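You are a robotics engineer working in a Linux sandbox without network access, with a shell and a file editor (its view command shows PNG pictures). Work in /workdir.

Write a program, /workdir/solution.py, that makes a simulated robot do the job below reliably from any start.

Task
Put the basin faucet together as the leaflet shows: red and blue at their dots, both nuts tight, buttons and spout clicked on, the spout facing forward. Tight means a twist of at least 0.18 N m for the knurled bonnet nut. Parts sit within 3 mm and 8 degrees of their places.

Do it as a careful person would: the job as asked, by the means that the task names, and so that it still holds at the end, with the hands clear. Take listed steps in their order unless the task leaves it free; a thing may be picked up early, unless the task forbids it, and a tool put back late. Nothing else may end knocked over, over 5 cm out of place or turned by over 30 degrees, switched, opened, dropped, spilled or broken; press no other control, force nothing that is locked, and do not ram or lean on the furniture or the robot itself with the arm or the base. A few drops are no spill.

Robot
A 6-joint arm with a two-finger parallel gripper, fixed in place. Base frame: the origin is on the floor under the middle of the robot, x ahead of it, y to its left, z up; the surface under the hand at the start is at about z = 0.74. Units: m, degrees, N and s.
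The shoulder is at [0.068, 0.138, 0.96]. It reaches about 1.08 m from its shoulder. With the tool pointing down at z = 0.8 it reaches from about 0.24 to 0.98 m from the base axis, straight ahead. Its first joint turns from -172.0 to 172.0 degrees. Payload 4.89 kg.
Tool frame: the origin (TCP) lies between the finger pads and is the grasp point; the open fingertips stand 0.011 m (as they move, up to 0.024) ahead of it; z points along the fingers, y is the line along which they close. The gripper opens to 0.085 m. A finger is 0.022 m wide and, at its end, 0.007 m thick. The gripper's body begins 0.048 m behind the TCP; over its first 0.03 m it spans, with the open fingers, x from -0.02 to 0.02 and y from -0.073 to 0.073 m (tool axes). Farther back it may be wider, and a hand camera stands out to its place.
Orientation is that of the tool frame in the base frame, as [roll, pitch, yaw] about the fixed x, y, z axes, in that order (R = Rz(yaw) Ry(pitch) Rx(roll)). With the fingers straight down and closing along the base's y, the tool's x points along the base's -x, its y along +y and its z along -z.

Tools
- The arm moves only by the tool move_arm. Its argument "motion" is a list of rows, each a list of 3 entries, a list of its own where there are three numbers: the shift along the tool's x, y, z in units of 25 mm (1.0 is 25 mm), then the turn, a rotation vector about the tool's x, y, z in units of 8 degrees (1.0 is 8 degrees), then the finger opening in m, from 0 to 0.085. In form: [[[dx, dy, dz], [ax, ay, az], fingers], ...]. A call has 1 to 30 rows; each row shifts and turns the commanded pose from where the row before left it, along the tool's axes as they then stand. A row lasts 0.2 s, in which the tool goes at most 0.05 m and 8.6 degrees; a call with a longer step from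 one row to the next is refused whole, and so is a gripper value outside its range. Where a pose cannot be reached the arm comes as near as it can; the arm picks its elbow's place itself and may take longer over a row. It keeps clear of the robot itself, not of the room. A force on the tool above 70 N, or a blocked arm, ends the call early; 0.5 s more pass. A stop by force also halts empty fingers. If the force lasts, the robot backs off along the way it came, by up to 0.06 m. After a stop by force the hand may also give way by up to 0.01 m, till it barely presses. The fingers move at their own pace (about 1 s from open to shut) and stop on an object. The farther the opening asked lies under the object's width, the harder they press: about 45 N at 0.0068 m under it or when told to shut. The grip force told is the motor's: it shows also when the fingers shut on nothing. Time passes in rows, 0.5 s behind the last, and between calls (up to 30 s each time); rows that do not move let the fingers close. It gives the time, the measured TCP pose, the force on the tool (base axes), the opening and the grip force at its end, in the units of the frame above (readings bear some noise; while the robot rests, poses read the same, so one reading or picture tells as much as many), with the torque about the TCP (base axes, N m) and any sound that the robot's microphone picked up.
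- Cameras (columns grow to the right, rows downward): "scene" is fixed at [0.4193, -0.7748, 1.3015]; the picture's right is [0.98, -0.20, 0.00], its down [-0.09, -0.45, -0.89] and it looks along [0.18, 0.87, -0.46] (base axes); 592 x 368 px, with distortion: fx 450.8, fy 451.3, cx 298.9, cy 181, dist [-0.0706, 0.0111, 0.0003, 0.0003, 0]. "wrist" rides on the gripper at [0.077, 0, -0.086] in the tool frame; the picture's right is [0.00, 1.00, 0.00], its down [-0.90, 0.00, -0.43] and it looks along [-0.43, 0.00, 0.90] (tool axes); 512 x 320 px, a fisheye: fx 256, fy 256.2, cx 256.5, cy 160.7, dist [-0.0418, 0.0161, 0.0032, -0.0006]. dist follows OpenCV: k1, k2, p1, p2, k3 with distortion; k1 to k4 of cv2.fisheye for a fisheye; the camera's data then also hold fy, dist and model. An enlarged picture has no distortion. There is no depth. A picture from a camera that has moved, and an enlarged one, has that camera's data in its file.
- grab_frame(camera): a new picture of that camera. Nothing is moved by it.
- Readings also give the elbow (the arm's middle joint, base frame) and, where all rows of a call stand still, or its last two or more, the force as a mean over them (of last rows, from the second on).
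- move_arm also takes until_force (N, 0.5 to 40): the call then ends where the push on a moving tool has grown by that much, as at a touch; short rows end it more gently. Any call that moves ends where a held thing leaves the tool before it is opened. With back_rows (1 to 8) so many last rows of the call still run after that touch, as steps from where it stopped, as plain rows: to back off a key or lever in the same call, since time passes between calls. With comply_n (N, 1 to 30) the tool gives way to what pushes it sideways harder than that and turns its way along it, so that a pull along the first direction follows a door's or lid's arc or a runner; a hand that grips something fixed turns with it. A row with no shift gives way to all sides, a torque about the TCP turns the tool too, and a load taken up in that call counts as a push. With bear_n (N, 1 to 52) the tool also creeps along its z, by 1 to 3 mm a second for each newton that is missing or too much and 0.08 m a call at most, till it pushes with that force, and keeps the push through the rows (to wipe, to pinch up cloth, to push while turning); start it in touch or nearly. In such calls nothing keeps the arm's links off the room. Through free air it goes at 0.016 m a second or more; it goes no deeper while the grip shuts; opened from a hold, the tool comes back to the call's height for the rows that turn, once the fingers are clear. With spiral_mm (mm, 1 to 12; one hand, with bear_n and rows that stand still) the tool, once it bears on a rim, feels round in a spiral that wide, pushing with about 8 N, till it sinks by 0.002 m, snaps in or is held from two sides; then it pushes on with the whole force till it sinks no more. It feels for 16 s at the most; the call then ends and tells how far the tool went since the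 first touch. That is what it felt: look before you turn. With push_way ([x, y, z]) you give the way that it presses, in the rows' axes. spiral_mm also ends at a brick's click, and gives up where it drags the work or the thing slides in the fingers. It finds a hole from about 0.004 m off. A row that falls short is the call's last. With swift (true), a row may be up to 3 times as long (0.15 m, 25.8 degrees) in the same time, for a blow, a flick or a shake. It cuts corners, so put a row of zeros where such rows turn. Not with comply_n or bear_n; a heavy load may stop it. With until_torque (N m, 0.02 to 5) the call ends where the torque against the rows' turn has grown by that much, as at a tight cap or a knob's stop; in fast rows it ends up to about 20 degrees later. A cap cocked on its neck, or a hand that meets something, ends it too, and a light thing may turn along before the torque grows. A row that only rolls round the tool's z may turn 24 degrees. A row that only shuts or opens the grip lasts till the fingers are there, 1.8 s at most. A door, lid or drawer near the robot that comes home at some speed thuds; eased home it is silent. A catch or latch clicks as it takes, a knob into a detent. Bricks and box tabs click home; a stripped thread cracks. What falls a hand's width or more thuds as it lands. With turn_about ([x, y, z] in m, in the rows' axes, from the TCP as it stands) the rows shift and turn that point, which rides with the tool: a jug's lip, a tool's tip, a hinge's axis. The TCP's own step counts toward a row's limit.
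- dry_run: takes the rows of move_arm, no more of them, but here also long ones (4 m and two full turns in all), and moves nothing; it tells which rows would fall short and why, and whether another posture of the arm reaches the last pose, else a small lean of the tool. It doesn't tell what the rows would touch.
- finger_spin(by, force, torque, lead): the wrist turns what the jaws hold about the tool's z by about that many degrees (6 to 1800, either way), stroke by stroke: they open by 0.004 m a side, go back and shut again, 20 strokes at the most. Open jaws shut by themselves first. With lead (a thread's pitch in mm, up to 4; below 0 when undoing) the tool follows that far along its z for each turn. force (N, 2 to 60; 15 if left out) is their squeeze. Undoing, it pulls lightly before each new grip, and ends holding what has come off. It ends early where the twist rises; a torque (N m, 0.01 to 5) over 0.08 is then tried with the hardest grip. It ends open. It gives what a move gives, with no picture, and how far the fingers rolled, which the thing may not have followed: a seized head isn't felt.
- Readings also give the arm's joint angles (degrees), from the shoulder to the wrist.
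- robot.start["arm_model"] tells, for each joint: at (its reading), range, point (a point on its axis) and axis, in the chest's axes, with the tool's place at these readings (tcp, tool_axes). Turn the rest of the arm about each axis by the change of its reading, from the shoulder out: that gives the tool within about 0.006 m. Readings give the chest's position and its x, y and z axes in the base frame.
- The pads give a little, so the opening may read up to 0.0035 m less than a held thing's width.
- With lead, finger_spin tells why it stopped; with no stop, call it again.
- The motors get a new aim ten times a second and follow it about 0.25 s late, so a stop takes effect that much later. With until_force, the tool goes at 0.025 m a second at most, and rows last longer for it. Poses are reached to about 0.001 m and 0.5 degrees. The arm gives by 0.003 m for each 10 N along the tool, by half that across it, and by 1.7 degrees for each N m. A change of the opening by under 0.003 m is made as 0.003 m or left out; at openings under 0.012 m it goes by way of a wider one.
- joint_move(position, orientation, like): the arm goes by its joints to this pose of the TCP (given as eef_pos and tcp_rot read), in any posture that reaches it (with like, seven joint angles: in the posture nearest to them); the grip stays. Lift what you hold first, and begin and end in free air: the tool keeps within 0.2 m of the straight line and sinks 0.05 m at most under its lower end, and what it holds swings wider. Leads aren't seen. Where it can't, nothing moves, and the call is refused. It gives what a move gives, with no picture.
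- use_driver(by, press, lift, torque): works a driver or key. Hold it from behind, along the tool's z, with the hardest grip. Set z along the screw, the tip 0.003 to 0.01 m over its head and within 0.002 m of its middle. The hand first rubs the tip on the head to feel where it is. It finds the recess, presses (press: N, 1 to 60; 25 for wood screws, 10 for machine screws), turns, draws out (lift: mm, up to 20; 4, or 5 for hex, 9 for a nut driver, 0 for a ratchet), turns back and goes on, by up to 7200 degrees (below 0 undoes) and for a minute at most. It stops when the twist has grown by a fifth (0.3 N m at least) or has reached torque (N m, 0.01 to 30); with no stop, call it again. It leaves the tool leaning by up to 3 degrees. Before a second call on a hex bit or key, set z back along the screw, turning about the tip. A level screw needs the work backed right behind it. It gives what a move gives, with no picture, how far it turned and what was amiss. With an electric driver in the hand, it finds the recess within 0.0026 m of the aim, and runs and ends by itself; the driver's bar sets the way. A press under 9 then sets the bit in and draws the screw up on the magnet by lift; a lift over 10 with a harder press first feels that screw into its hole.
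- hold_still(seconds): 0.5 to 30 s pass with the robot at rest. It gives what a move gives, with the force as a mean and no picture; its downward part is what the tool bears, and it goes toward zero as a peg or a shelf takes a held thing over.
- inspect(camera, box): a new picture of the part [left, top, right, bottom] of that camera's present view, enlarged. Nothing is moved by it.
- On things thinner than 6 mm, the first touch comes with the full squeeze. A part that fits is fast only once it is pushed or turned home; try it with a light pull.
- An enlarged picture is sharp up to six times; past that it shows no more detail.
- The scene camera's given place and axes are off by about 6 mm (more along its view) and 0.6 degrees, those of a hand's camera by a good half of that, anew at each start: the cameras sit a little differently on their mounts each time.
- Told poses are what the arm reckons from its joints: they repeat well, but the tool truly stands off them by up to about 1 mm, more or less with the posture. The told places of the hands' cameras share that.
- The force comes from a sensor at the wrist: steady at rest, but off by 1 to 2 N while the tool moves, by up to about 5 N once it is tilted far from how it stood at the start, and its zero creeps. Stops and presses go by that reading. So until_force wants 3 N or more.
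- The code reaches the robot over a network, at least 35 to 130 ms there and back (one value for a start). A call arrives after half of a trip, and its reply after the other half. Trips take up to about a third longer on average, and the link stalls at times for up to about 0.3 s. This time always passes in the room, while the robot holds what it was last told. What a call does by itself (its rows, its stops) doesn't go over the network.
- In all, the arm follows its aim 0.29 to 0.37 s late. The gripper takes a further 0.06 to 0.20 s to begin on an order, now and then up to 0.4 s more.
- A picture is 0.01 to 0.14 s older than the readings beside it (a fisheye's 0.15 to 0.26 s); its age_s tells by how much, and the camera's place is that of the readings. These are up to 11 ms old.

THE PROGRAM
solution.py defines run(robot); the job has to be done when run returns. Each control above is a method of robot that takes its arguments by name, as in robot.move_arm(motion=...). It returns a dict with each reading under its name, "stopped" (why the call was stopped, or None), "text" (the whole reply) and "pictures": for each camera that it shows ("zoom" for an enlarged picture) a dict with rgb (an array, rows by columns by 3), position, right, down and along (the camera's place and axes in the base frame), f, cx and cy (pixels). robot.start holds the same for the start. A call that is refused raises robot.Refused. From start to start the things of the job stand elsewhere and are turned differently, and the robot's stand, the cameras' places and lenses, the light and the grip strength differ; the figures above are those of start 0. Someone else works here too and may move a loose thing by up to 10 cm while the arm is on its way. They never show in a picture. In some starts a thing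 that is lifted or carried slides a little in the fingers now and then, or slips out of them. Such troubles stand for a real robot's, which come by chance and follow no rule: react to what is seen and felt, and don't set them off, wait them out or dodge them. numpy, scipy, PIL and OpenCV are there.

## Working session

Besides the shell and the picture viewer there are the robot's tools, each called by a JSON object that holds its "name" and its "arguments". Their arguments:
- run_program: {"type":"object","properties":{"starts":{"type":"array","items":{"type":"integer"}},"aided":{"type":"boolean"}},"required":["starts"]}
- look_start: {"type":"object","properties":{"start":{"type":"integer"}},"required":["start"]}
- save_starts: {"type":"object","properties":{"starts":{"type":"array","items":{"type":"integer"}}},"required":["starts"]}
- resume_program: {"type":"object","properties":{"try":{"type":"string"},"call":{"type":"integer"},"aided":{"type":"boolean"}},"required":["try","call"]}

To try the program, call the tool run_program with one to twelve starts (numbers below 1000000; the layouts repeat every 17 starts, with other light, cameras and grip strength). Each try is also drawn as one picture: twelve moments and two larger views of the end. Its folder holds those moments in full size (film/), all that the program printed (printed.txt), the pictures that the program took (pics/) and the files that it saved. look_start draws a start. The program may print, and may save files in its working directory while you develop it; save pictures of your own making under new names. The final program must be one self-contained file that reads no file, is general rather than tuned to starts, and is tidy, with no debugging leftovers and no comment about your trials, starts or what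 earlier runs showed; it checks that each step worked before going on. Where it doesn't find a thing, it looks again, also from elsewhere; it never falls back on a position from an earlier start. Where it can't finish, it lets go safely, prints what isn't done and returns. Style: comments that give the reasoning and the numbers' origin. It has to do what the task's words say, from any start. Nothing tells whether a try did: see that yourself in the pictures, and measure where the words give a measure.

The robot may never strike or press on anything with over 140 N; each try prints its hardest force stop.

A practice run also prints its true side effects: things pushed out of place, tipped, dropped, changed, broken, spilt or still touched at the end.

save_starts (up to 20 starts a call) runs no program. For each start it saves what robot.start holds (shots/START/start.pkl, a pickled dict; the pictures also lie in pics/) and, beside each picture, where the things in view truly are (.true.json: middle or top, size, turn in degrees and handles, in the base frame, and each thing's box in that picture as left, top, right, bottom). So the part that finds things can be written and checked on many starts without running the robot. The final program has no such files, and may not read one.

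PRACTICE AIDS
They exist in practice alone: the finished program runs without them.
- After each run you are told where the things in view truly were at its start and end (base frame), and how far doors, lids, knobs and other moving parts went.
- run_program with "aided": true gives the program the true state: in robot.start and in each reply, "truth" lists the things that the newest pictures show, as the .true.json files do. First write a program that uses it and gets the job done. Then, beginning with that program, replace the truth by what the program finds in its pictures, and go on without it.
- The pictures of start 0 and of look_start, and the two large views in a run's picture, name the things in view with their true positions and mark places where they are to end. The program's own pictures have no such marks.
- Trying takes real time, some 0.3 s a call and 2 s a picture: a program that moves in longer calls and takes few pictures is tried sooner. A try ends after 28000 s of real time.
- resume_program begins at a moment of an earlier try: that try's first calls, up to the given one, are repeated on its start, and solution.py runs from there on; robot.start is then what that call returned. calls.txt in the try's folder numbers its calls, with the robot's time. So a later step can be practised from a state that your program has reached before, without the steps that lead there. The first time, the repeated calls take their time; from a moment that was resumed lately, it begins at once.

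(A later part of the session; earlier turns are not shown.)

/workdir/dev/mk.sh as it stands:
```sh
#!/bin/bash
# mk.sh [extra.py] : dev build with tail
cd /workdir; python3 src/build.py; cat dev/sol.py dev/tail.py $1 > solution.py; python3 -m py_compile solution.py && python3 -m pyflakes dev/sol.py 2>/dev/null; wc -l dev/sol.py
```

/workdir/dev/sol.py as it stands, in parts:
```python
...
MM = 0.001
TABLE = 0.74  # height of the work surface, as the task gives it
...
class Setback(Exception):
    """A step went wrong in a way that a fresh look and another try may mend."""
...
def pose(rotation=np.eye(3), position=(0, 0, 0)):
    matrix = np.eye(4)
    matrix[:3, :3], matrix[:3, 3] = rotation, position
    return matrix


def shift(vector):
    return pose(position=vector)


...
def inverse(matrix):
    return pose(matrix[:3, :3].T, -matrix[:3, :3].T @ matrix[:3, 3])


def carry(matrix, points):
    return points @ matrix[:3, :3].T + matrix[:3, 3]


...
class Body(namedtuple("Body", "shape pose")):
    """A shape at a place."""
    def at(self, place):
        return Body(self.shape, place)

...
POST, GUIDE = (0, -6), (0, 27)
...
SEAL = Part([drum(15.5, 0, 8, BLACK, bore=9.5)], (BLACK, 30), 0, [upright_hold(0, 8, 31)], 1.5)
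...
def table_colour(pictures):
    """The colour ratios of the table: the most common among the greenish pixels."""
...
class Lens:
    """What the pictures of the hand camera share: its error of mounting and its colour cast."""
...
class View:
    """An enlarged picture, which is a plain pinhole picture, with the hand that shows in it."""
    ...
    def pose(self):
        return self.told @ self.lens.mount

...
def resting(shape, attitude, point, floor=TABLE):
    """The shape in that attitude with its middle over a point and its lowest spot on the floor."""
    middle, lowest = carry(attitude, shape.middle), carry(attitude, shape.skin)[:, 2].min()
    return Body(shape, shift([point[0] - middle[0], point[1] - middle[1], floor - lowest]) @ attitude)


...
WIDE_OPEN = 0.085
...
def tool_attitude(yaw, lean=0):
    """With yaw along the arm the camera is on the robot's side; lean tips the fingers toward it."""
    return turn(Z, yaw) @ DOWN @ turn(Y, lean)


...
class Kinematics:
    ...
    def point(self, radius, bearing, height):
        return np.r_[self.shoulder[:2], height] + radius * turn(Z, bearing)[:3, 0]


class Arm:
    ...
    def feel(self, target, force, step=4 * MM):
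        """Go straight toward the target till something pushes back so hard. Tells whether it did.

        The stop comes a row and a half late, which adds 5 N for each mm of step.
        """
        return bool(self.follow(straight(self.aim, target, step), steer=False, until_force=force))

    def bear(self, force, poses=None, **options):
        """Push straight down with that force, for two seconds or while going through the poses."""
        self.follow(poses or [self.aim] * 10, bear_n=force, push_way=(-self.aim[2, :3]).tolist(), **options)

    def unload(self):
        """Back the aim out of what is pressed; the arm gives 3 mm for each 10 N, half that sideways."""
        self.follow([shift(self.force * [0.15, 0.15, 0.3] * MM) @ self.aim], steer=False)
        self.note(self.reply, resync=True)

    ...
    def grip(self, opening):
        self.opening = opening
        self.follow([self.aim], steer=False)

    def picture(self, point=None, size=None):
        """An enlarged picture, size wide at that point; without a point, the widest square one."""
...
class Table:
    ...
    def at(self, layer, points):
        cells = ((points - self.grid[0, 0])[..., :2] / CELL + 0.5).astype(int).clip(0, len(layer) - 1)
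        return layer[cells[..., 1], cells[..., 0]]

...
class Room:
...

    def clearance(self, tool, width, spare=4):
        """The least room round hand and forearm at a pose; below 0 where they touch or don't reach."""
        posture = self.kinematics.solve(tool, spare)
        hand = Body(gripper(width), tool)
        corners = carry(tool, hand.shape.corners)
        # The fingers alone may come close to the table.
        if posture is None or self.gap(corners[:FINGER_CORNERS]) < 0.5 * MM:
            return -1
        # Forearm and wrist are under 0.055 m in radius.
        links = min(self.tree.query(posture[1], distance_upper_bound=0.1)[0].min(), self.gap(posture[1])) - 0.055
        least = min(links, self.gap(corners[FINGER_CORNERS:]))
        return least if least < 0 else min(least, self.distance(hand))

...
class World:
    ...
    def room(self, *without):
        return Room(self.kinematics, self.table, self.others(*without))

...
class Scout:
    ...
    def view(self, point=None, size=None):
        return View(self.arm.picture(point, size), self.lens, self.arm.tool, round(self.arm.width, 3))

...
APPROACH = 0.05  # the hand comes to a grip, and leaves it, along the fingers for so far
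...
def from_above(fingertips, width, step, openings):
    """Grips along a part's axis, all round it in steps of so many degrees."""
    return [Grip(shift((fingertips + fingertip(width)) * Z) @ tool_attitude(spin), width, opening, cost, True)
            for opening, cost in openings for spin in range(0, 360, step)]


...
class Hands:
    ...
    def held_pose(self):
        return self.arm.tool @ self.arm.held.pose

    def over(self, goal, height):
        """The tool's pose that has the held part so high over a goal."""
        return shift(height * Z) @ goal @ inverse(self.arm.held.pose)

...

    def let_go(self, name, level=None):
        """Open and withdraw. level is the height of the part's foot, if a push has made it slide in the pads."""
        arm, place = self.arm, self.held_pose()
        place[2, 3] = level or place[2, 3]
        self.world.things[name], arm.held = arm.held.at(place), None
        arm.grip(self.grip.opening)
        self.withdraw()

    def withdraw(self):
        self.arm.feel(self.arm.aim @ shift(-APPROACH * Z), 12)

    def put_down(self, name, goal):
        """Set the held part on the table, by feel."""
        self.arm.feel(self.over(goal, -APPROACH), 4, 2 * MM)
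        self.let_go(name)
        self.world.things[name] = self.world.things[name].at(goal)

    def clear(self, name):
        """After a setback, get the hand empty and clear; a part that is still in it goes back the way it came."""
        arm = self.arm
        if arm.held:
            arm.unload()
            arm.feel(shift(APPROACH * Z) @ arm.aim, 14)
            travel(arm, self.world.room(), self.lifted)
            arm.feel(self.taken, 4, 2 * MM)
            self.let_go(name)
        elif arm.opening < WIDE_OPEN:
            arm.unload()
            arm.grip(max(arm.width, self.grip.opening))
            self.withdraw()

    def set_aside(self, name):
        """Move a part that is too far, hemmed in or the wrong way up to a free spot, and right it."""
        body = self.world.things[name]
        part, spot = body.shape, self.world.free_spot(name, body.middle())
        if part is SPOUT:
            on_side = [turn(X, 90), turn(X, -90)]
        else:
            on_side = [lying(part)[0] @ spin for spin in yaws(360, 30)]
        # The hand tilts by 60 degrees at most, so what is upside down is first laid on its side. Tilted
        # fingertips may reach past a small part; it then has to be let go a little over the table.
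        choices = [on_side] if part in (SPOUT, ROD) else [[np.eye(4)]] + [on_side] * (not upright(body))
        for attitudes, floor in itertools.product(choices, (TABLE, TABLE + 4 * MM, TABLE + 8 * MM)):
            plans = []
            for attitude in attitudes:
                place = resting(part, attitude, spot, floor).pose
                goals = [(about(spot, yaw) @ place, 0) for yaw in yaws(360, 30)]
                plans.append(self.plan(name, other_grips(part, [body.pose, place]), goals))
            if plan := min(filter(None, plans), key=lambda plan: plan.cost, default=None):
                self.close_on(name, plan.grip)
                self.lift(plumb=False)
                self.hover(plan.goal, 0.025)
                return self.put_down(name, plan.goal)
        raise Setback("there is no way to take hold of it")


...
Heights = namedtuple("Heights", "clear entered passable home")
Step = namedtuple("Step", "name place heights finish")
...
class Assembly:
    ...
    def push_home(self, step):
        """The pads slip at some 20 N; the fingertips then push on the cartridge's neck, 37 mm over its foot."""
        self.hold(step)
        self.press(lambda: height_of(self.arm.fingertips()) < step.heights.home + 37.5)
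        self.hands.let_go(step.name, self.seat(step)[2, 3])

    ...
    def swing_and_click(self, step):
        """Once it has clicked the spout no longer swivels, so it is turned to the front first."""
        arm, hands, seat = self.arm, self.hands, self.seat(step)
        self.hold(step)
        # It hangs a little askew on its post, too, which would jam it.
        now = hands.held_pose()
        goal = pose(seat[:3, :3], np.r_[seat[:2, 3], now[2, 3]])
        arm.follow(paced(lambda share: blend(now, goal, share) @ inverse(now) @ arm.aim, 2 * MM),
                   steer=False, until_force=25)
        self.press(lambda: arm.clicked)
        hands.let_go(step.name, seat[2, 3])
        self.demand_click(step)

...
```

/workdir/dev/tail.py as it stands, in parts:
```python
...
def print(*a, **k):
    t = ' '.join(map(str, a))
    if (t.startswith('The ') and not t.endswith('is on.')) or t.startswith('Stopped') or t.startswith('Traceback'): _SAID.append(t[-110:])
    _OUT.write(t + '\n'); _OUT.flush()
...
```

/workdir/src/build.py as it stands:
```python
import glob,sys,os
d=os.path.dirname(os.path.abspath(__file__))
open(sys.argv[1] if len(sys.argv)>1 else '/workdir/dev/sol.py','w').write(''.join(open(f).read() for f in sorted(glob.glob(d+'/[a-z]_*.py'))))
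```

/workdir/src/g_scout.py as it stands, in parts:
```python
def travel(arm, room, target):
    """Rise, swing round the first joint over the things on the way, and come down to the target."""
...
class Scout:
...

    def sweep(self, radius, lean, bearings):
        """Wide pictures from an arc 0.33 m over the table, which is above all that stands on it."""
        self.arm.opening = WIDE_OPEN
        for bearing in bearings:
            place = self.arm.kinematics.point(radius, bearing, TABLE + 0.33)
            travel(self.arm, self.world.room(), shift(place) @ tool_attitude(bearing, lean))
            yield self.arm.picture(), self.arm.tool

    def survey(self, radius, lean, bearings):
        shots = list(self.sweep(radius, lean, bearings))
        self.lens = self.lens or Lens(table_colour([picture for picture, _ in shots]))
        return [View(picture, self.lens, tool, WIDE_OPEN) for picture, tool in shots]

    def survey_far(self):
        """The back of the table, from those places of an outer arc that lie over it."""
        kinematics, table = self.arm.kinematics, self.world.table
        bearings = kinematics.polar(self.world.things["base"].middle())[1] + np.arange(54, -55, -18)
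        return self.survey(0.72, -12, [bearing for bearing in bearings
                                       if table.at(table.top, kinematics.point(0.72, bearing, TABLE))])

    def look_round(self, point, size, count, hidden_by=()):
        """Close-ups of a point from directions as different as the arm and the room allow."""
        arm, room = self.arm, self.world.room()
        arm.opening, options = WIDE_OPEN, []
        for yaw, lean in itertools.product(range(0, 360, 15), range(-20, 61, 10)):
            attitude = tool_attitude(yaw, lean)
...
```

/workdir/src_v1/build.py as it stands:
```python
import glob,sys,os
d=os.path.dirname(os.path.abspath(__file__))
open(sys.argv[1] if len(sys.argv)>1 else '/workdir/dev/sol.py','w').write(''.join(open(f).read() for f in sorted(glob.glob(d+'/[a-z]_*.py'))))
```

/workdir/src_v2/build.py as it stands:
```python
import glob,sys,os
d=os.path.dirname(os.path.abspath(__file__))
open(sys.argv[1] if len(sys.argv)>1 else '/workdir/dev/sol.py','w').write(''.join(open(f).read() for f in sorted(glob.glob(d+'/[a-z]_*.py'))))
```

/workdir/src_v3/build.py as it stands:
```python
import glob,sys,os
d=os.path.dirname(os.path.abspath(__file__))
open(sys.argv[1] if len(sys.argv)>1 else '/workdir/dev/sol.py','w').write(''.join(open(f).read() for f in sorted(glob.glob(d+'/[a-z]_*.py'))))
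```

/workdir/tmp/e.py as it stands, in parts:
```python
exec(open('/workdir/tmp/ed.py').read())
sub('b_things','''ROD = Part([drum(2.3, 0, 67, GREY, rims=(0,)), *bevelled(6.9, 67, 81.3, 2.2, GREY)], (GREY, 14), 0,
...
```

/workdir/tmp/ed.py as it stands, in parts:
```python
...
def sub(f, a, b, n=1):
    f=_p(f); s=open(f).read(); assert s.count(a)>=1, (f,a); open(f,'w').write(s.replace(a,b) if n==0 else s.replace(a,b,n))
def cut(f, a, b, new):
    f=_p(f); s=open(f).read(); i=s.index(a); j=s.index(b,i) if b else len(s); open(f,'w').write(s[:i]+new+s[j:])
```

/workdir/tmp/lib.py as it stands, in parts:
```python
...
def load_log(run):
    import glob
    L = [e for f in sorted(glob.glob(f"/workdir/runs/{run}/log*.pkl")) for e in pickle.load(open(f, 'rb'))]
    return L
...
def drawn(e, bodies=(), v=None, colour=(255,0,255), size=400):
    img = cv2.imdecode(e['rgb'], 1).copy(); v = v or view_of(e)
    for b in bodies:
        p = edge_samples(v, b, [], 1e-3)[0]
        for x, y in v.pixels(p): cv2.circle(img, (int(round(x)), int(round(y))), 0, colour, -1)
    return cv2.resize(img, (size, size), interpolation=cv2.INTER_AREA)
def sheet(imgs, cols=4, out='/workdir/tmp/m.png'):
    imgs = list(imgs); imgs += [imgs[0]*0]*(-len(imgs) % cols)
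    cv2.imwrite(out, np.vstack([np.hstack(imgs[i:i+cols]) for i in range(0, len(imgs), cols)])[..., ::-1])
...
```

```bash
cd /workdir; cat > tmp/e1.py <<'EOF'
exec(open('/workdir/tmp/ed.py').read())
cut('g_scout','    def sweep(self','    def survey_far','''    def survey(self, radius, lean, bearings):
        """Wide views from an arc 0.33 m over the table, which is above all that stands on it."""
        arm, shots = self.arm, []
        arm.opening = WIDE_OPEN
        for bearing in bearings:
            # On the far left the arm has to keep farther out.
            tools = [shift(arm.kinematics.point(radius + more, bearing, TABLE + 0.33)) @ tool_attitude(bearing, lean)
                     for more in (0, 0.04, 0.08, 0.12)]
            with contextlib.suppress(Setback):  # the views overlap, so one may be missed
                travel(arm, self.world.room(), next(filter(arm.kinematics.solve, tools), tools[0]))
                shots.append((arm.picture(), arm.tool))
        if not shots:
            raise Setback("the camera can't be brought over the table")
        self.lens = self.lens or Lens(table_colour([picture for picture, _ in shots]))
        return [View(picture, self.lens, tool, WIDE_OPEN) for picture, tool in shots]

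''')
EOF
cat tmp/ed.py; python3 tmp/e1.py; sed -n 30,75p src/g_scout.py
```

```text
def _p(f): return '/workdir/'+f if '.' in f else f'/workdir/src/{f}.py'
def sub(f, a, b, n=1):
    f=_p(f); s=open(f).read(); assert s.count(a)>=1, (f,a); open(f,'w').write(s.replace(a,b) if n==0 else s.replace(a,b,n))
def cut(f, a, b, new):
    f=_p(f); s=open(f).read(); i=s.index(a); j=s.index(b,i) if b else len(s); open(f,'w').write(s[:i]+new+s[j:])
    raise Setback("no clear way for the arm")


# ------------------------------------------------------------ looking about

class Scout:
    """Takes the camera round and keeps the world's picture of the things up to date."""

    def __init__(self, arm, world):
        self.arm, self.world, self.lens = arm, world, None

    def view(self, point=None, size=None):
        return View(self.arm.picture(point, size), self.lens, self.arm.tool, round(self.arm.width, 3))

    def survey(self, radius, lean, bearings):
        """Wide views from an arc 0.33 m over the table, which is above all that stands on it."""
        arm, shots = self.arm, []
        arm.opening = WIDE_OPEN
        for bearing in bearings:
            # On the far left the arm has to keep farther out.
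            tools = [shift(arm.kinematics.point(radius + more, bearing, TABLE + 0.33)) @ tool_attitude(bearing, lean)
                     for more in (0, 0.04, 0.08, 0.12)]
            with contextlib.suppress(Setback):  # the views overlap, so one may be missed
                travel(arm, self.world.room(), next(filter(arm.kinematics.solve, tools), tools[0]))
                shots.append((arm.picture(), arm.tool))
        if not shots:
            raise Setback("the camera can't be brought over the table")
        self.lens = self.lens or Lens(table_colour([picture for picture, _ in shots]))
        return [View(picture, self.lens, tool, WIDE_OPEN) for picture, tool in shots]

    def survey_far(self):
        """The back of the table, from those places of an outer arc that lie over it."""
        kinematics, table = self.arm.kinematics, self.world.table
        bearings = kinematics.polar(self.world.things["base"].middle())[1] + np.arange(54, -55, -18)
        return self.survey(0.72, -12, [bearing for bearing in bearings
                                       if table.at(table.top, kinematics.point(0.72, bearing, TABLE))])

    def look_round(self, point, size, count, hidden_by=()):
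        """Close-ups of a point from directions as different as the arm and the room allow."""
        arm, room = self.arm, self.world.room()
        arm.opening, options = WIDE_OPEN, []
        for yaw, lean in itertools.product(range(0, 360, 15), range(-20, 61, 10)):
            attitude = tool_attitude(yaw, lean)
            # The hand stays above the standing spout, the tallest of the things that may not be known yet.
            for distance in (0.3, 0.36):
                tool = shift(point - carry(attitude @ arm.camera, distance * Z)) @ attitude
```

```bash
cd /workdir; dev/tr 039_start212 "seal" "spout" | cut -c1-220
```

```text
==== seal #518 cpu 210
 fit refit (0.735,<seal [558.3 735.78 4. ] up1.00 yaw0 err[ 0.3 -0.2 -0. ]>)
1272.2 #524 p131 confirm:seal -> True <seal [558.3 735.78 4. ] up1.00 yaw0 err[ 0.3 -0.2 -0. ]>
1272.2 #524 p131 plan:seal -> Plan(0.57 w0.049 work [ 0. 0. 24.82] z[ 0. 0. -1.]) 
 fit close_on (0.826,<seal [557.76 735.45 4. ] up1.00 yaw0 err[-0.2 -0.5 -0. ]>)
1289.9 #528 p132 feel:7 -> False tip 2.3 F[ 0.1 -0.4 0.6] w0.0492 g0.0 
1291.4 #529 p132 close_on:seal -> [-0.1 0. 23.6] axis[ 0. 0. -57.3] <seal [558.13 735.72 4. ] up1.00 yaw0 err[ 0.1 -0.3 0. ]>
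1294.7 #530 p132 feel:14 -> False held@[109.85 139.45 50.2 ] F[ 0.3 -0.5 0.7] w0.0245 g0.1 
 fit check_held (0.205,<None [449.72 588.93 74.66] up1.00 yaw1>)
 fit check_held (0.233,<None [449.71 588.9 65.23] up1.00 yaw1>)
The seal: it can't be made out in the fingers.
1304.4 #535 p133 feel:14 -> False held@[ -0.16 -6.35 119.4 ] F[ 0.3 -0.3 0.5] w0.0245 g0.1 
1313.6 #537 p133 feel:4,0.002 -> True held@[110.27 139.55 8.1 ] F[0.4 0.5 1.4] w0.0245 g0.0 
1318.4 #539 p133 feel:12 -> False tip 60.2 F[ 0.3 -0.5 -0.2] w0.0492 g0.2 
 fit refit (0.593,<seal [557.09 735.56 9.17] up0.99 yaw0 err[0.1 0.6 5.2]>)
 fit refit (0.516,<seal [556.73 735.38 9.1 ] up0.99 yaw0 err[-0.3 0.4 5.1]>)
 fit refit (0.738,<seal [557.14 735.24 4. ] up1.00 yaw-0 err[ 0.1 0.2 -0. ]>)
 fit refit (0.408,<seal [547.14 730.92 15.5 ] up0.00 yaw-71 err[-9.9 -4.1 11.5]>)
 fit refit (0.436,<seal [547.29 731.14 14.29] up0.01 yaw-71 err[-9.7 -3.9 10.3]>)
 fit refit (0.714,<seal [557.06 735.27 4. ] up1.00 yaw-0 err[ 0.1 0.3 -0. ]>)
1345.6 #557 p139 confirm:seal -> True <seal [557.06 735.27 4. ] up1.00 yaw-0 err[ 0.1 0.3 -0. ]>
1345.6 #557 p139 plan:seal -> Plan(0.56 w0.049 work [ 0. 0. 24.82] z[ 0. 0. -1.]) 
 fit close_on (0.809,<seal [556.44 735.63 4. ] up1.00 yaw-0 err[-0.6 0.6 -0. ]>)
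1364.0 #561 p140 feel:7 -> False tip 4.1 F[-0.2 0. 0.5] w0.0492 g0.1 
1366.5 #562 p140 close_on:seal -> [-0.04 0. 25.5 ] axis[ 0. 0. -57.3] <seal [556.7 735.1 4. ] up1.00 yaw0 err[-0.3 0.1 0. ]>
1369.9 #563 p140 feel:14 -> False held@[108.38 139.03 49.3 ] F[0.2 0.2 0.5] w0.024 g0.1 
 fit check_held (0.116,<None [449.74 588.9 75.87] up1.00 yaw0>)
 fit check_held (0.122,<None [449.81 588.82 73.4 ] up1.00 yaw0>)
The seal: it can't be made out in the fingers.
1379.5 #568 p141 feel:14 -> False held@[ -0.43 -6.28 121.7 ] F[0. 0.1 0.6] w0.024 g0.1 
1388.7 #570 p141 feel:4,0.002 -> True held@[108.41 138.06 6.4 ] F[0.1 0.3 0.9] w0.024 g0.0 
1393.5 #572 p141 feel:12 -> False tip 60.2 F[-0.5 -0.6 0.1] w0.0487 g0.0 
 fit refit (0.641,<seal [556.23 737.29 9.28] up0.99 yaw0 err[ 0.2 -0.7 5.3]>)
1402.2 #578 p143 confirm:seal -> True <seal [556.23 737.29 9.28] up0.99 yaw0 err[ 0.2 -0.7 5.3]>
1402.2 #578 p143 plan:seal -> Plan(0.56 w0.049 work [ 0. 0. 24.82] z[ 0. 0. -1.]) 
 fit close_on (0.68,<seal [554.79 739.48 9.28] up0.99 yaw0 err[-1.2 1.5 5.3]>)
1418.0 #582 p144 feel:7 -> False tip 7.7 F[-0.1 0. 0.9] w0.0487 g0.1 
1419.6 #583 p144 close_on:seal -> [ 0.15 0. 23.87] axis[ 0. 0. -57.3] <seal [556.17 737.31 9.29] up0.99 yaw0 err[ 0.2 -0.7 5.3]>
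1422.9 #584 p144 feel:14 -> False held@[108.23 142.2 55.04] F[ 0. -0.2 0.1] w0.0245 g2.0 
 fit check_held (0.54,<None [449.71 589.69 75.24] up1.00 yaw1>)
 fit check_held (0.649,<None [449.64 589.69 70.29] up1.00 yaw1>)
1427.9 #587 p145 check_held: -> [ 0.11 0.09 28.81] axis[ 0. -0. -57.3] <seal [449.64 589.69 70.29] up1.00 yaw1 err[-0.4 -0.3 0.3]>
1431.2 #589 p145 feel:4,0.002 -> False held@[ 0.29 -5.95 60.09] F[-0.3 -0.3 2. ] w0.0245 g2.1 
1433.8 #591 p145 feel:4,0.001 -> False tip 63.2 F[0.2 0. 3.8] w0.0295 g1.5 
1438.4 #593 p145 feel:12 -> False tip 113.6 F[0.3 0.3 0.3] w0.0497 g0.2 
 fit inspect (0.816,<seal [450.26 589.27 60.85] up0.98 yaw-89 err[ 0.3 0.3 -1.1]>)
 fit inspect (0.814,<seal [450.26 589.24 60.78] up0.98 yaw-90 err[ 0.3 0.2 -1.2]>)
1451.4 #602 p148 inspect:seal -> True [-0.13 -0.07 22.41 -9.99 -1.17 0.38]
The seal: it did not stay on its seat.
 fit inspect (0.801,<seal [450.16 589.04 60.95] up0.98 yaw-88 err[ 0.2 0. -1. ]>)
 fit inspect (0.799,<seal [450.11 588.97 61.1 ] up0.98 yaw-90 err[ 0.1 -0. -0.9]>)
1469.0 #611 p151 inspect:seal -> True [ 0.11 -0.17 22.51 -9.9 -1.21 1. ]
1469.0 #611 p151 plan:seal -> Plan(0.80 w0.049 work [ 0. 0. 24.82] z[ 0. 0. -1.]) 
 fit close_on (0.536,<seal [450.28 589.01 60.95] up0.98 yaw-88 err[ 0.3 0. -1. ]>)
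1487.4 #615 p152 feel:7 -> False tip 60.3 F[-0.2 -0.1 0.4] w0.0492 g0.2 
1489.6 #616 p152 close_on:seal -> [ 0.31 0. 24.93] axis[ 0. 0. -57.3] <seal [450.4 588.87 60.91] up0.99 yaw-88 err[ 0.4 -0.1 -1.1]>
1492.9 #617 p152 feel:14 -> False held@[ 0.38 -6.3 106.97] F[-0.8 -0.2 -0.3] w0.0245 g1.6 
 fit check_held (0.57,<None [449.68 589.27 75.99] up1.00 yaw-89>)
 fit check_held (0.615,<None [449.78 589.3 74.84] up1.00 yaw-89>)
1496.3 #620 p153 check_held: -> [ 0.21 0. 25.01] axis[ -0. -0. -57.3] <seal [449.68 589.27 75.99] up1.00 yaw-89 err[-0.3 -0.7 -0. ]>
1499.5 #622 p153 feel:4,0.002 -> False held@[-0.16 -5.77 59.29] F[-0.4 -0.9 2.1] w0.0245 g3.1 
1502.2 #624 p153 feel:4,0.001 -> False tip 58.3 F[-0.6 -0.5 3.4] w0.03 g2.3 
1506.8 #626 p153 feel:12 -> False tip 109.5 F[ 0.1 0. -0.2] w0.0487 g0.1 
 fit inspect (0.75,<seal [450.62 589.86 61.28] up1.00 yaw-89 err[-0.4 -0.1 -1.7]>)
 fit inspect (0.746,<seal [450.59 589.94 61.3 ] up1.00 yaw-90 err[-0.4 -0.1 -1.7]>)
1519.4 #635 p156 inspect:seal -> True [-0.64 0.9 22.79 -1.34 -2.21 0.16]
1519.4 #635 p156 plan:seal -> Plan(1.57 w0.024 work [ 0. 0. 31.84] z[ 0. 0. -1.]) 
1532.7 #638 p156 feel:5,0.002 -> True tip 66.8 F[-0.7 -0.3 1.6] w0.0209 g0.8 
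1535.4 #639 p156 bear:12 -> tip 66.6 F[ 0. -1.1 11.4] w0.0211 g1.5 
1538.1 #640 p156 bear:19 -> tip 66.5 F[-1.1 -2.7 19.7] w0.0211 g1.4 
1540.8 #641 p156 bear:26 -> tip 66.5 F[-2.2 -3.7 25.7] w0.0211 g1.9 
1543.5 #642 p156 bear:33 -> tip 66.5 F[-2.8 -5.2 32.5] w0.0216 g3.6 
1546.3 #643 p156 bear:40 -> tip 66.5 F[-4.2 -6.2 40.7] w0.0221 g4.8 
1549.0 #644 p156 bear:46 -> tip 66.4 F[-5.1 -7.6 46.8] w0.0223 g6.0 
The seal: the fingers are slipping off it.
1555.4 #647 p156 feel:12 -> False tip 111.3 F[-0.1 -0.4 0.2] w0.0487 g0.1 
 fit inspect (0.848,<seal [450.19 589.82 61. ] up1.00 yaw-89 err[ 0.2 -0.2 -1. ]>)
 fit inspect (0.85,<seal [450.2 589.82 61. ] up1.00 yaw-89 err[ 0.2 -0.2 -1. ]>)
1569.8 #656 p159 inspect:seal -> True [-0.77 0.52 22.5 -0.66 0.08 0.19]
1569.8 #656 p159 plan:seal -> Plan(1.55 w0.024 work [ 0. 0. 31.84] z[ 0. 0. -1.]) 
1582.8 #659 p159 feel:5,0.002 -> True tip 65.9 F[ 0.1 -0.4 1.8] w0.0216 g0.0 
1585.5 #660 p159 bear:12 -> tip 63.1 F[-2.2 -1.6 11.7] w0.0216 g0.0 
1588.2 #661 p159 bear:19 -> tip 52.6 F[-2.7 -2.8 14.1] w0.0216 g0.1 
1590.9 #662 p159 bear:26 -> tip 42.7 F[-4.5 -4.6 24.6] w0.0216 g0.8 
1593.6 #663 p159 bear:33 -> tip 42.8 F[-6.4 -6.4 32.9] w0.0221 g2.7 
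1597.9 #665 p159 feel:12 -> False tip 86.3 F[-0.1 -0.2 0.4] w0.0216 g0.0 
 fit inspect (0.836,<seal [449.62 589.23 38.71] up1.00 yaw-89 err[-0.4 0.2 -0.3]>)
 fit inspect (0.838,<seal [449.68 589.25 38.64] up1.00 yaw-90 err[-0.3 0.3 -0.4]>)
1611.5 #674 p162 inspect:seal -> True [-0.19 0.09 0.14 0.73 -0.18 -0.29]
The seal is on.
==== spout #674 cpu 274
```

```bash
cd /workdir; cat > tmp/t.py <<'EOF'
exec(open('/workdir/tmp/lib.py').read())
L=load_log('039_start212')
idx=[131,132,133,134,139,140,141,142,143,144,152,155]
sheet([drawn(L[i],size=330) for i in idx])
for i in idx: print(i,L[i]['ctx'][-2:],[ (t['centre'],t.get('turn'),t.get('size')) for n,T in L[i]['truth'].items() if 'seal' in n for t in T][:1])
EOF
python3 tmp/t.py
```

```text
131 ['close_on:seal'] [([0.558, 0.736, 0.744], None, [0.031, 0.031, 0.008])]
132 ['check_held:'] [([0.557, 0.735, 0.744], None, [0.031, 0.031, 0.008])]
133 ['confirm:seal'] [([0.557, 0.735, 0.744], None, [0.031, 0.031, 0.008])]
134 ['confirm:seal'] [([0.557, 0.735, 0.744], None, [0.031, 0.031, 0.008])]
139 ['close_on:seal'] [([0.557, 0.735, 0.744], None, [0.031, 0.031, 0.008])]
140 ['check_held:'] [([0.556, 0.738, 0.744], None, [0.031, 0.031, 0.008])]
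141 ['confirm:seal'] [([0.556, 0.738, 0.744], None, [0.031, 0.031, 0.008])]
142 ['confirm:seal'] [([0.556, 0.738, 0.744], None, [0.031, 0.031, 0.008])]
143 ['close_on:seal'] [([0.556, 0.738, 0.744], None, [0.031, 0.031, 0.008])]
144 ['check_held:'] [([0.45, 0.59, 0.81], None, [0.031, 0.031, 0.008])]
152 ['check_held:'] [([0.45, 0.59, 0.816], None, [0.031, 0.031, 0.008])]
155 ['inspect:seal'] [([0.451, 0.59, 0.803], None, [0.031, 0.031, 0.008])]
```

View /workdir/tmp/m.png

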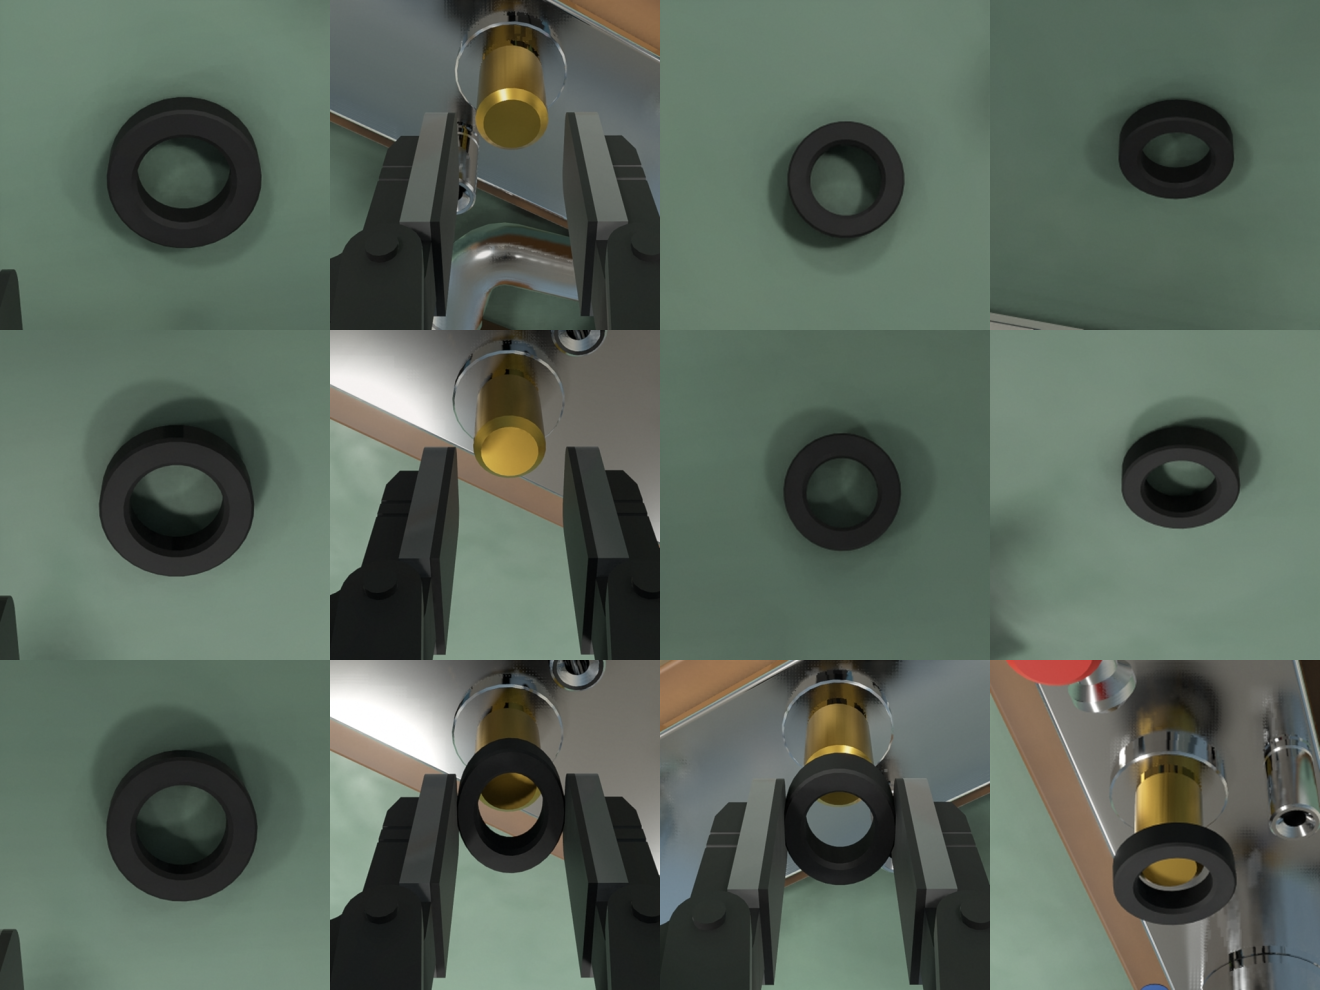

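```bash
cd /workdir; for r in $(ls runs | awk '$0>="022"'); do f=runs/$r/trace.txt; [ -f $f ] || continue; if grep -q "inspect:seal" $f; then echo "== $r"; dev/tr $r seal spout | grep -E "inspect:seal|bear:|^The|feel:14" | sed -E 's/^[0-9. ]+#[0-9]+ p[0-9]+ //; s/F\[[^]]*\]//' | cut -c1-90 | tr '\n' '|' | cut -c1-900; echo; fi; done
```

```text
== 026_start29
feel:14 -> False held@[ 234.04 -113.9 48.8 ]  w0.0248 g1.6 |inspect:seal -> 0.802 [ 0.41 0.26 22.86 -0.73 0.04 0. ]|bear:12 -> tip 60.7  w0.0212 g0.1 |bear:19 -> tip 43.2  w0.0216 g0.8 |bear:26 -> tip 43.1  w0.0216 g2.6 |inspect:seal -> 0.849 [ 0.25 0.62 -0.74 0.91 -0.55 0.02]|The seal is on.|

== 026_start31
feel:14 -> False held@[ 304.29 -108.06 49.1 ]  w0.0248 g2.2 |inspect:seal -> 0.676 [ 0.43 -0.15 20.7 -0.94 1.36 -0.1 ]|bear:12 -> tip 66.4  w0.022 g1.1 |bear:19 -> tip 65.9  w0.022 g1.3 |bear:26 -> tip 65.2  w0.0225 g2.9 |bear:33 -> tip 43.3  w0.022 g3.6 |bear:40 -> tip 43.3  w0.022 g3.9 |inspect:seal -> 0.895 [ 0.41 -0.41 -1.11 -0.17 -0.54 -0.03]|The seal is on.|

== 026_start39
feel:14 -> False held@[ 27.34 102.44 49.3 ]  w0.0229 g3.7 |inspect:seal -> 0.824 [ 0.29 -0.25 22.77 -1.51 -0.62 150.23]|bear:12 -> tip 58.2  w0.0212 g0.1 |bear:19 -> tip 42.2  w0.0212 g0.0 |bear:26 -> tip 42.1  w0.0216 g1.2 |inspect:seal -> 0.85 [-0.5 0.13 -1.01 -0.54 -0.75 -0.01]|The seal is on.|

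== 039_start205
feel:14 -> False held@[132.19 -91.37 48.7 ]  w0.0232 g4.0 |inspect:seal -> True [ 0.42 -0.41 23.2 0.55 -0.11 -0.19]|bear:12 -> tip 61.9  w0.0208 g0.4 |bear:19 -> tip 46.9  w0.0208 g0.4 |bear:26 -> tip 42.7  w0.0211 g1.0 |bear:33 -> tip 42.7  w0.0211 g1.6 |inspect:seal -> True [-0.45 -0.15 -0.52 -0.26 -0.36 -0.06]|The seal is on.|

== 039_start212
feel:14 -> False held@[109.85 139.45 50.2 ]  w0.0245 g0.1 |The seal: it can't be made out in the fingers.|feel:14 -> False held@[ -0.16 -6.35 119.4 ]  w0.0245 g0.1 |feel:14 -> False held@[108.38 139.03 49.3 ]  w0.024 g0.1 |The seal: it can't be made out in the fingers.|feel:14 -> False held@[ -0.43 -6.28 121.7 ]  w0.024 g0.1 |feel:14 -> False held@[108.23 142.2 55.04]  w0.0245 g2.0 |inspect:seal -> True [-0.13 -0.07 22.41 -9.99 -1.17 0.38]|The seal: it did not stay on its seat.|inspect:seal -> True [ 0.11 -0.17 22.51 -9.9 -1.21 1. ]|feel:14 -> False held@[ 0.38 -6.3 106.97]  w0.0245 g1.6 |inspect:seal -> True [-0.64 0.9 22.79 -1.34 -2.21 0.16]|bear:12 -> tip 66.6  w0.0211 g1.5 |bear:19 -> tip 66.5  w0.0211 g1.4 |bear:26 -> tip 66.5  w0.0211 g1.9 |bear:33 -> tip 66.5  w0.0216 g3.6 |bear:40 -> tip 66.5  w0.0221 g4.8 |bear:46 -> tip 66.4  w0.0223 g6.0 |The seal: the fingers are slipping off
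```

```bash
cd /workdir; cat > tmp/e1.py <<'EOF'
exec(open('/workdir/tmp/ed.py').read())
sub('h_hands','''            arm.feel(self.taken, 4, 2 * MM)
            self.let_go(name)
''','''            arm.feel(self.taken, 4, 2 * MM)
            self.let_go(name, self.taken @ inverse(self.grip.pose))
''')
cut('h_hands','    def let_go(self','    def withdraw','''    def let_go(self, name, place=None):
        """Open and withdraw. place is where the part comes to lie, if not just as it was last seen in the fingers."""
        arm = self.arm
        self.world.things[name], arm.held = arm.held.at(self.held_pose() if place is None else place), None
        arm.grip(self.grip.opening)
        self.withdraw()

''')
cut('h_hands','    def put_down(self','    def clear','')
sub('h_hands','''                return self.put_down(name, plan.goal)
''','''                self.arm.feel(self.over(plan.goal, -APPROACH), 4, 2 * MM)
                return self.let_go(name, resting(part, pose(plan.goal[:3, :3]), spot).pose)
''')
sub('i_job','self.hands.let_go(step.name, self.seat(step)[2, 3])','self.hands.let_go(step.name, self.seat(step))')
sub('i_job','hands.let_go(step.name, seat[2, 3])','hands.let_go(step.name, seat)')
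EOF
python3 tmp/e1.py
cat > dev/x_seal.py <<'EOF'
_STATE='/workdir/runs/039_start212/state_seal.pkl'
def _HOOK(j):
    arm, w, h = j.arm, j.world, j.hands
    step = Step("seal", POST, Heights(72, 62, 36.5, 34.5), j.push_over)
    seat = j.seat(step)
    off = seat[:3,:3] @ np.array([-0.64, 0.9, 0]) * MM
    w.things['seal'] = Body(SEAL, seat)
    width=0.021
    grips = from_above(8 * MM, width + 3 * MM, 15, [(width + 3 * MM, 0)])
    plan = h.plan('seal', grips, [(seat, 0)])
    tool = seat @ plan.grip.pose
    travel(arm, w.room(), shift(APPROACH * Z + off) @ tool)
    arm.grip(width)
    arm.feel(shift(-4 * MM * Z + off) @ tool, 5, 2 * MM)
    j.scout.view(carry(seat, 0.025*Z), 0.06)
    arm.bear(6, [shift(-off*s) @ arm.aim for s in np.minimum(np.linspace(0,1.5,10),1)])
    j.scout.view(carry(seat, 0.025*Z), 0.06)
    for f in (12,19,26): arm.bear(f)
    j.scout.view(carry(seat, 0.025*Z), 0.06)
    arm.unload(); h.withdraw()
EOF
dev/mk.sh dev/x_seal.py
```

```text
1985 dev/sol.py
```

{"name": "resume_program", "arguments": {"try": "039_start212", "call": 635, "aided": true}}

```text
start 212: the program ran to its end; ended at 1548 s after 15 calls; force stops 0; side effects: none; picture: runs/040_start212/film.png
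truly, at the start (base frame, m): red valve cartridge middle [0.511, 0.659, 0.77], turned -120.0 degrees; chrome valve cover middle [0.147, 0.669, 0.76], turned -174.0 degrees; cross handle middle [0.185, 0.832, 0.748], turned 28.0 degrees; blue valve cartridge middle [0.15, 0.604, 0.77], turned -75.0 degrees; chrome valve cover middle [0.609, 0.436, 0.76], turned 71.0 degrees; cross handle middle [0.73, 0.672, 0.748], turned -9.0 degrees; black spout seal middle [0.558, 0.736, 0.744], turned -165.0 degrees; drain lift rod middle [0.248, 0.743, 0.793], turned 1.0 degrees; knurled bonnet nut middle [0.127, 0.393, 0.748], turned -39.0 degrees; red index button middle [0.223, 0.506, 0.746], turned -76.0 degrees; knurled bonnet nut middle [0.68, 0.578, 0.748], turned -96.0 degrees; blue index button middle [0.635, 0.684, 0.746], turned -12.0 degrees; faucet spout middle [0.36, 0.694, 0.76], turned -78.0 degrees
truly, at the end (base frame, m): chrome valve cover middle [0.349, 0.594, 0.79], turned 156.0 degrees; cross handle middle [0.55, 0.596, 0.821], turned 1.0 degrees; chrome valve cover middle [0.55, 0.596, 0.79], turned 71.0 degrees; cross handle middle [0.35, 0.594, 0.821], turned 2.0 degrees; black spout seal middle [0.45, 0.589, 0.802], turned -166.0 degrees; drain lift rod middle [0.248, 0.743, 0.793], turned 1.0 degrees; red index button middle [0.35, 0.594, 0.835], turned -75.0 degrees; faucet spout middle [0.36, 0.694, 0.76], turned -78.0 degrees; spout rest middle [0.333, 0.744, 0.768], turned 1.0 degrees; leaflet middle [0.528, 0.92, 0.873], turned -2.0 degrees

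END mounted 10 t 1548.3 calls 533 pics 3 cpu 3
```

```bash
cd /workdir; cut -c1-200 runs/040_start212/trace.txt; cat > tmp/t.py <<'EOF'
exec(open('/workdir/tmp/lib.py').read())
L=load_log('040_start212'); M=load_log('039_start212')
sheet([drawn(e,size=440) for e in L+M[153:156]],3)
EOF
python3 tmp/t.py
```

```text
1519.5 #518 p0 plan:seal -> Plan(1.57 w0.024 work [ 0.    0.   31.84] z[ 0.  0. -1.]) 
1529.5 #521 p0 feel:5,0.002 -> True tip 66.9 F[-0.3 -0.3  1.5] w0.0209 g0.2  in row 17: the force on the tool changed b
1533.4 #524 p1 bear:6 ->  tip 66.4 F[ 1.  -0.4  6.6] w0.0209 g0.4  
1537.4 #527 p2 bear:12 ->  tip 66.2 F[ 0.1 -1.6 13.2] w0.0209 g0.7  
1540.1 #528 p2 bear:19 ->  tip 66.2 F[-0.9 -2.8 19.7] w0.0211 g0.9  
1542.8 #529 p2 bear:26 ->  tip 66.1 F[-1.7 -3.9 25.7] w0.0211 g2.0  
1545.0 #532 p3 unload: ->  tip 66.1 F[ 0.   0.6 10.9] w0.0211 g0.5  
1548.3 #533 p3 feel:12 -> False tip 110.9 F[0.2 0.1 0.1] w0.0209 g0.0  
```

View /workdir/tmp/m.png

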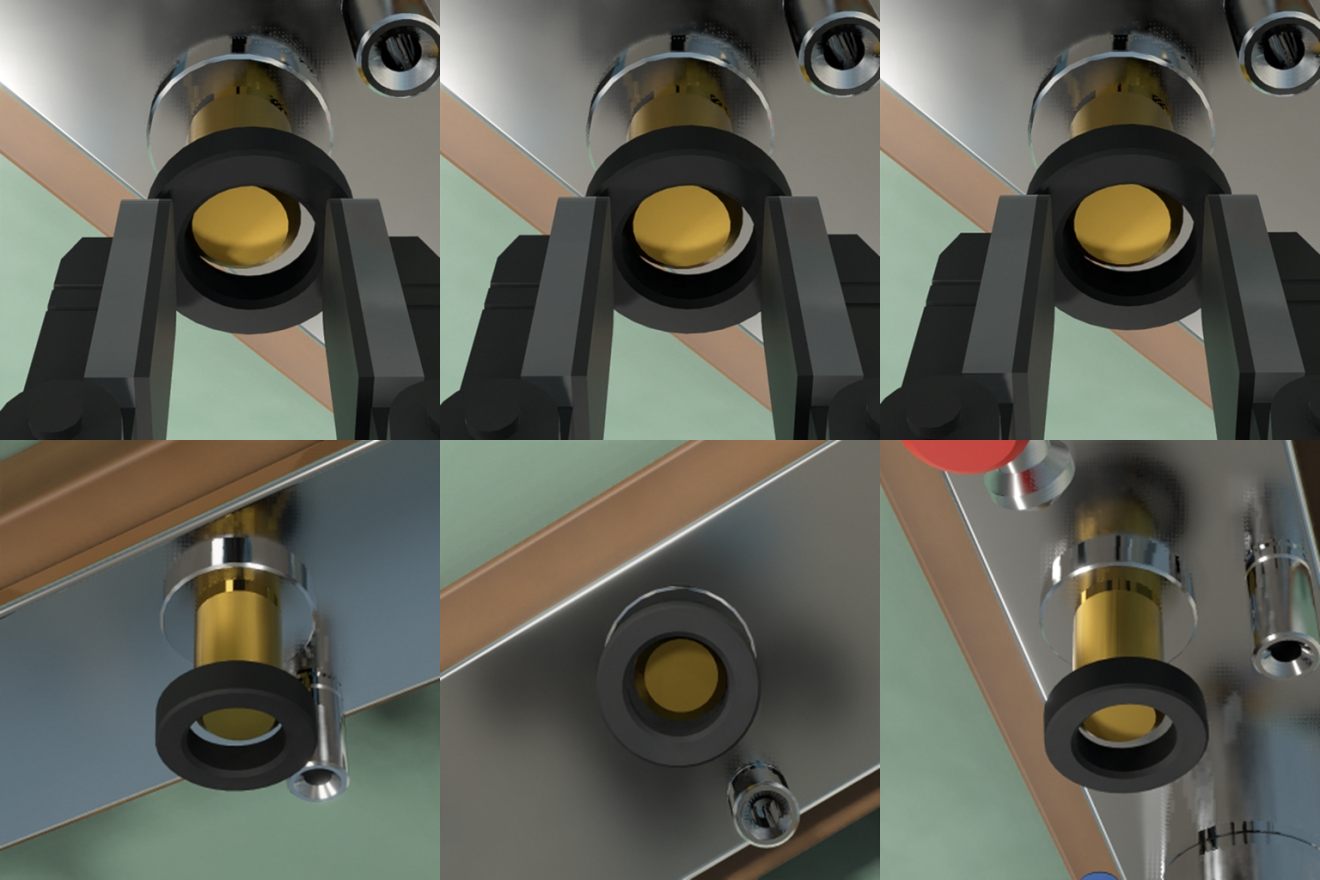

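```bash
cd /workdir; cat > dev/x_seal.py <<'EOF'
_STATE='/workdir/runs/039_start212/state_seal.pkl'
def _HOOK(j):
    arm, w, h = j.arm, j.world, j.hands
    step = Step("seal", POST, Heights(72, 62, 36.5, 34.5), j.push_over)
    seat = j.seat(step)
    w.things['seal'] = Body(SEAL, seat)
    width=0.021
    grips = from_above(8 * MM, width + 3 * MM, 15, [(width + 3 * MM, 0)])
    plan = h.plan('seal', grips, [(seat, 0)])
    tool = seat @ plan.grip.pose
    travel(arm, w.room(), shift(APPROACH * Z) @ tool)
    arm.grip(width)
    arm.feel(shift(-4 * MM * Z) @ tool, 5, 2 * MM)
    j.scout.view(carry(seat, 0.025*Z), 0.06); print((inverse(seat)@arm.tool)[:3,3]*1e3)
    arm.bear(12, spiral_mm=3); print(arm.reply['text'][:400]); print((inverse(seat)@arm.tool)[:3,3]*1e3)
    j.scout.view(carry(seat, 0.025*Z), 0.06)
    for f in (12,19,26): arm.bear(f); print((inverse(seat)@arm.tool)[:3,3]*1e3)
    j.scout.view(carry(seat, 0.025*Z), 0.06)
    arm.unload(); h.withdraw()
EOF
dev/mk.sh dev/x_seal.py
```

```text
1985 dev/sol.py
```

{"name": "resume_program", "arguments": {"try": "039_start212", "call": 635, "aided": true}}

```text
start 212: the program ran to its end; ended at 1552 s after 15 calls; force stops 0; side effects: none; picture: runs/041_start212/film.png
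truly, at the start (base frame, m): red valve cartridge middle [0.511, 0.659, 0.77], turned -120.0 degrees; chrome valve cover middle [0.147, 0.669, 0.76], turned -174.0 degrees; cross handle middle [0.185, 0.832, 0.748], turned 28.0 degrees; blue valve cartridge middle [0.15, 0.604, 0.77], turned -75.0 degrees; chrome valve cover middle [0.609, 0.436, 0.76], turned 71.0 degrees; cross handle middle [0.73, 0.672, 0.748], turned -9.0 degrees; black spout seal middle [0.558, 0.736, 0.744], turned -165.0 degrees; drain lift rod middle [0.248, 0.743, 0.793], turned 1.0 degrees; knurled bonnet nut middle [0.127, 0.393, 0.748], turned -39.0 degrees; red index button middle [0.223, 0.506, 0.746], turned -76.0 degrees; knurled bonnet nut middle [0.68, 0.578, 0.748], turned -96.0 degrees; blue index button middle [0.635, 0.684, 0.746], turned -12.0 degrees; faucet spout middle [0.36, 0.694, 0.76], turned -78.0 degrees
truly, at the end (base frame, m): chrome valve cover middle [0.349, 0.594, 0.79], turned 156.0 degrees; cross handle middle [0.55, 0.596, 0.821], turned 1.0 degrees; chrome valve cover middle [0.55, 0.596, 0.79], turned 71.0 degrees; cross handle middle [0.35, 0.594, 0.821], turned 2.0 degrees; black spout seal middle [0.45, 0.589, 0.779], turned -166.0 degrees; drain lift rod middle [0.248, 0.743, 0.793], turned 1.0 degrees; red index button middle [0.35, 0.594, 0.835], turned -75.0 degrees; faucet spout middle [0.36, 0.694, 0.76], turned -78.0 degrees; spout rest middle [0.333, 0.744, 0.768], turned 1.0 degrees; leaflet middle [0.528, 0.92, 0.873], turned -2.0 degrees

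END mounted 10 t 1552.2 calls 533 pics 3 cpu 2
```

```bash
cd /workdir; cut -c1-400 runs/041_start212/trace.txt
```

```text
1519.5 #518 p0 plan:seal -> Plan(1.57 w0.024 work [ 0.    0.   31.84] z[ 0.  0. -1.]) 
1529.2 #521 p0 feel:5,0.002 -> True tip 67.0 F[-0.2  0.3  1.3] w0.0209 g0.0  in row 17: the force on the tool changed b
[ 0.36  0.46 56.6 ]
            !! move_arm None stopped in row 10: it sank and bears again, or is held from two sides; the commanded pose is now the measured one
1537.4 #524 p1 bear:12 ->  tip 60.0 F[0.2 0.4 1.5] w0.0209 g0.5  in row 10: it sank and bears again, or is 
time_s: 1537.4
eef_pos: [0.4508, 0.5887, 0.824]
tcp_rot: [-179.7, 0.0, 135.2]
ft_force: [0.2, 0.4, 1.5]
mean force: [-1.26, -1.18, 8.9]
wrist_torque: [0.01, -0.03, 0.0]
grip_width: 0.0209
finger_force: 0.5
joint angles: [45.5, 39.6, 0.0, 84.6, 123.9, 90.0, 90.3]
elbow: [0.2449, 0.1981, 1.2871]
joints allow a turn about the tool's z of: [80.0, -260.0]
the tool went since the first touch: [0.0007, 0
[ 0.36  1.16 49.5 ]
1541.3 #527 p2 bear:12 ->  tip 58.1 F[-2.3 -1.9 12.4] w0.0211 g1.4  
[-0.23  1.67 47.6 ]
1544.1 #528 p2 bear:19 ->  tip 47.1 F[-2.9 -1.2 13. ] w0.0211 g1.1  
[-0.23  1.77 36.6 ]
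1546.8 #529 p2 bear:26 ->  tip 42.8 F[-5.2 -2.4 25.8] w0.0216 g3.8  
[-0.53  1.77 32.3 ]
1548.9 #532 p3 unload: ->  tip 42.9 F[-0.2  0.9 10.9] w0.0209 g0.6  
1552.2 #533 p3 feel:12 -> False tip 87.5 F[ 0.  -0.3  0.6] w0.0209 g0.0  
```

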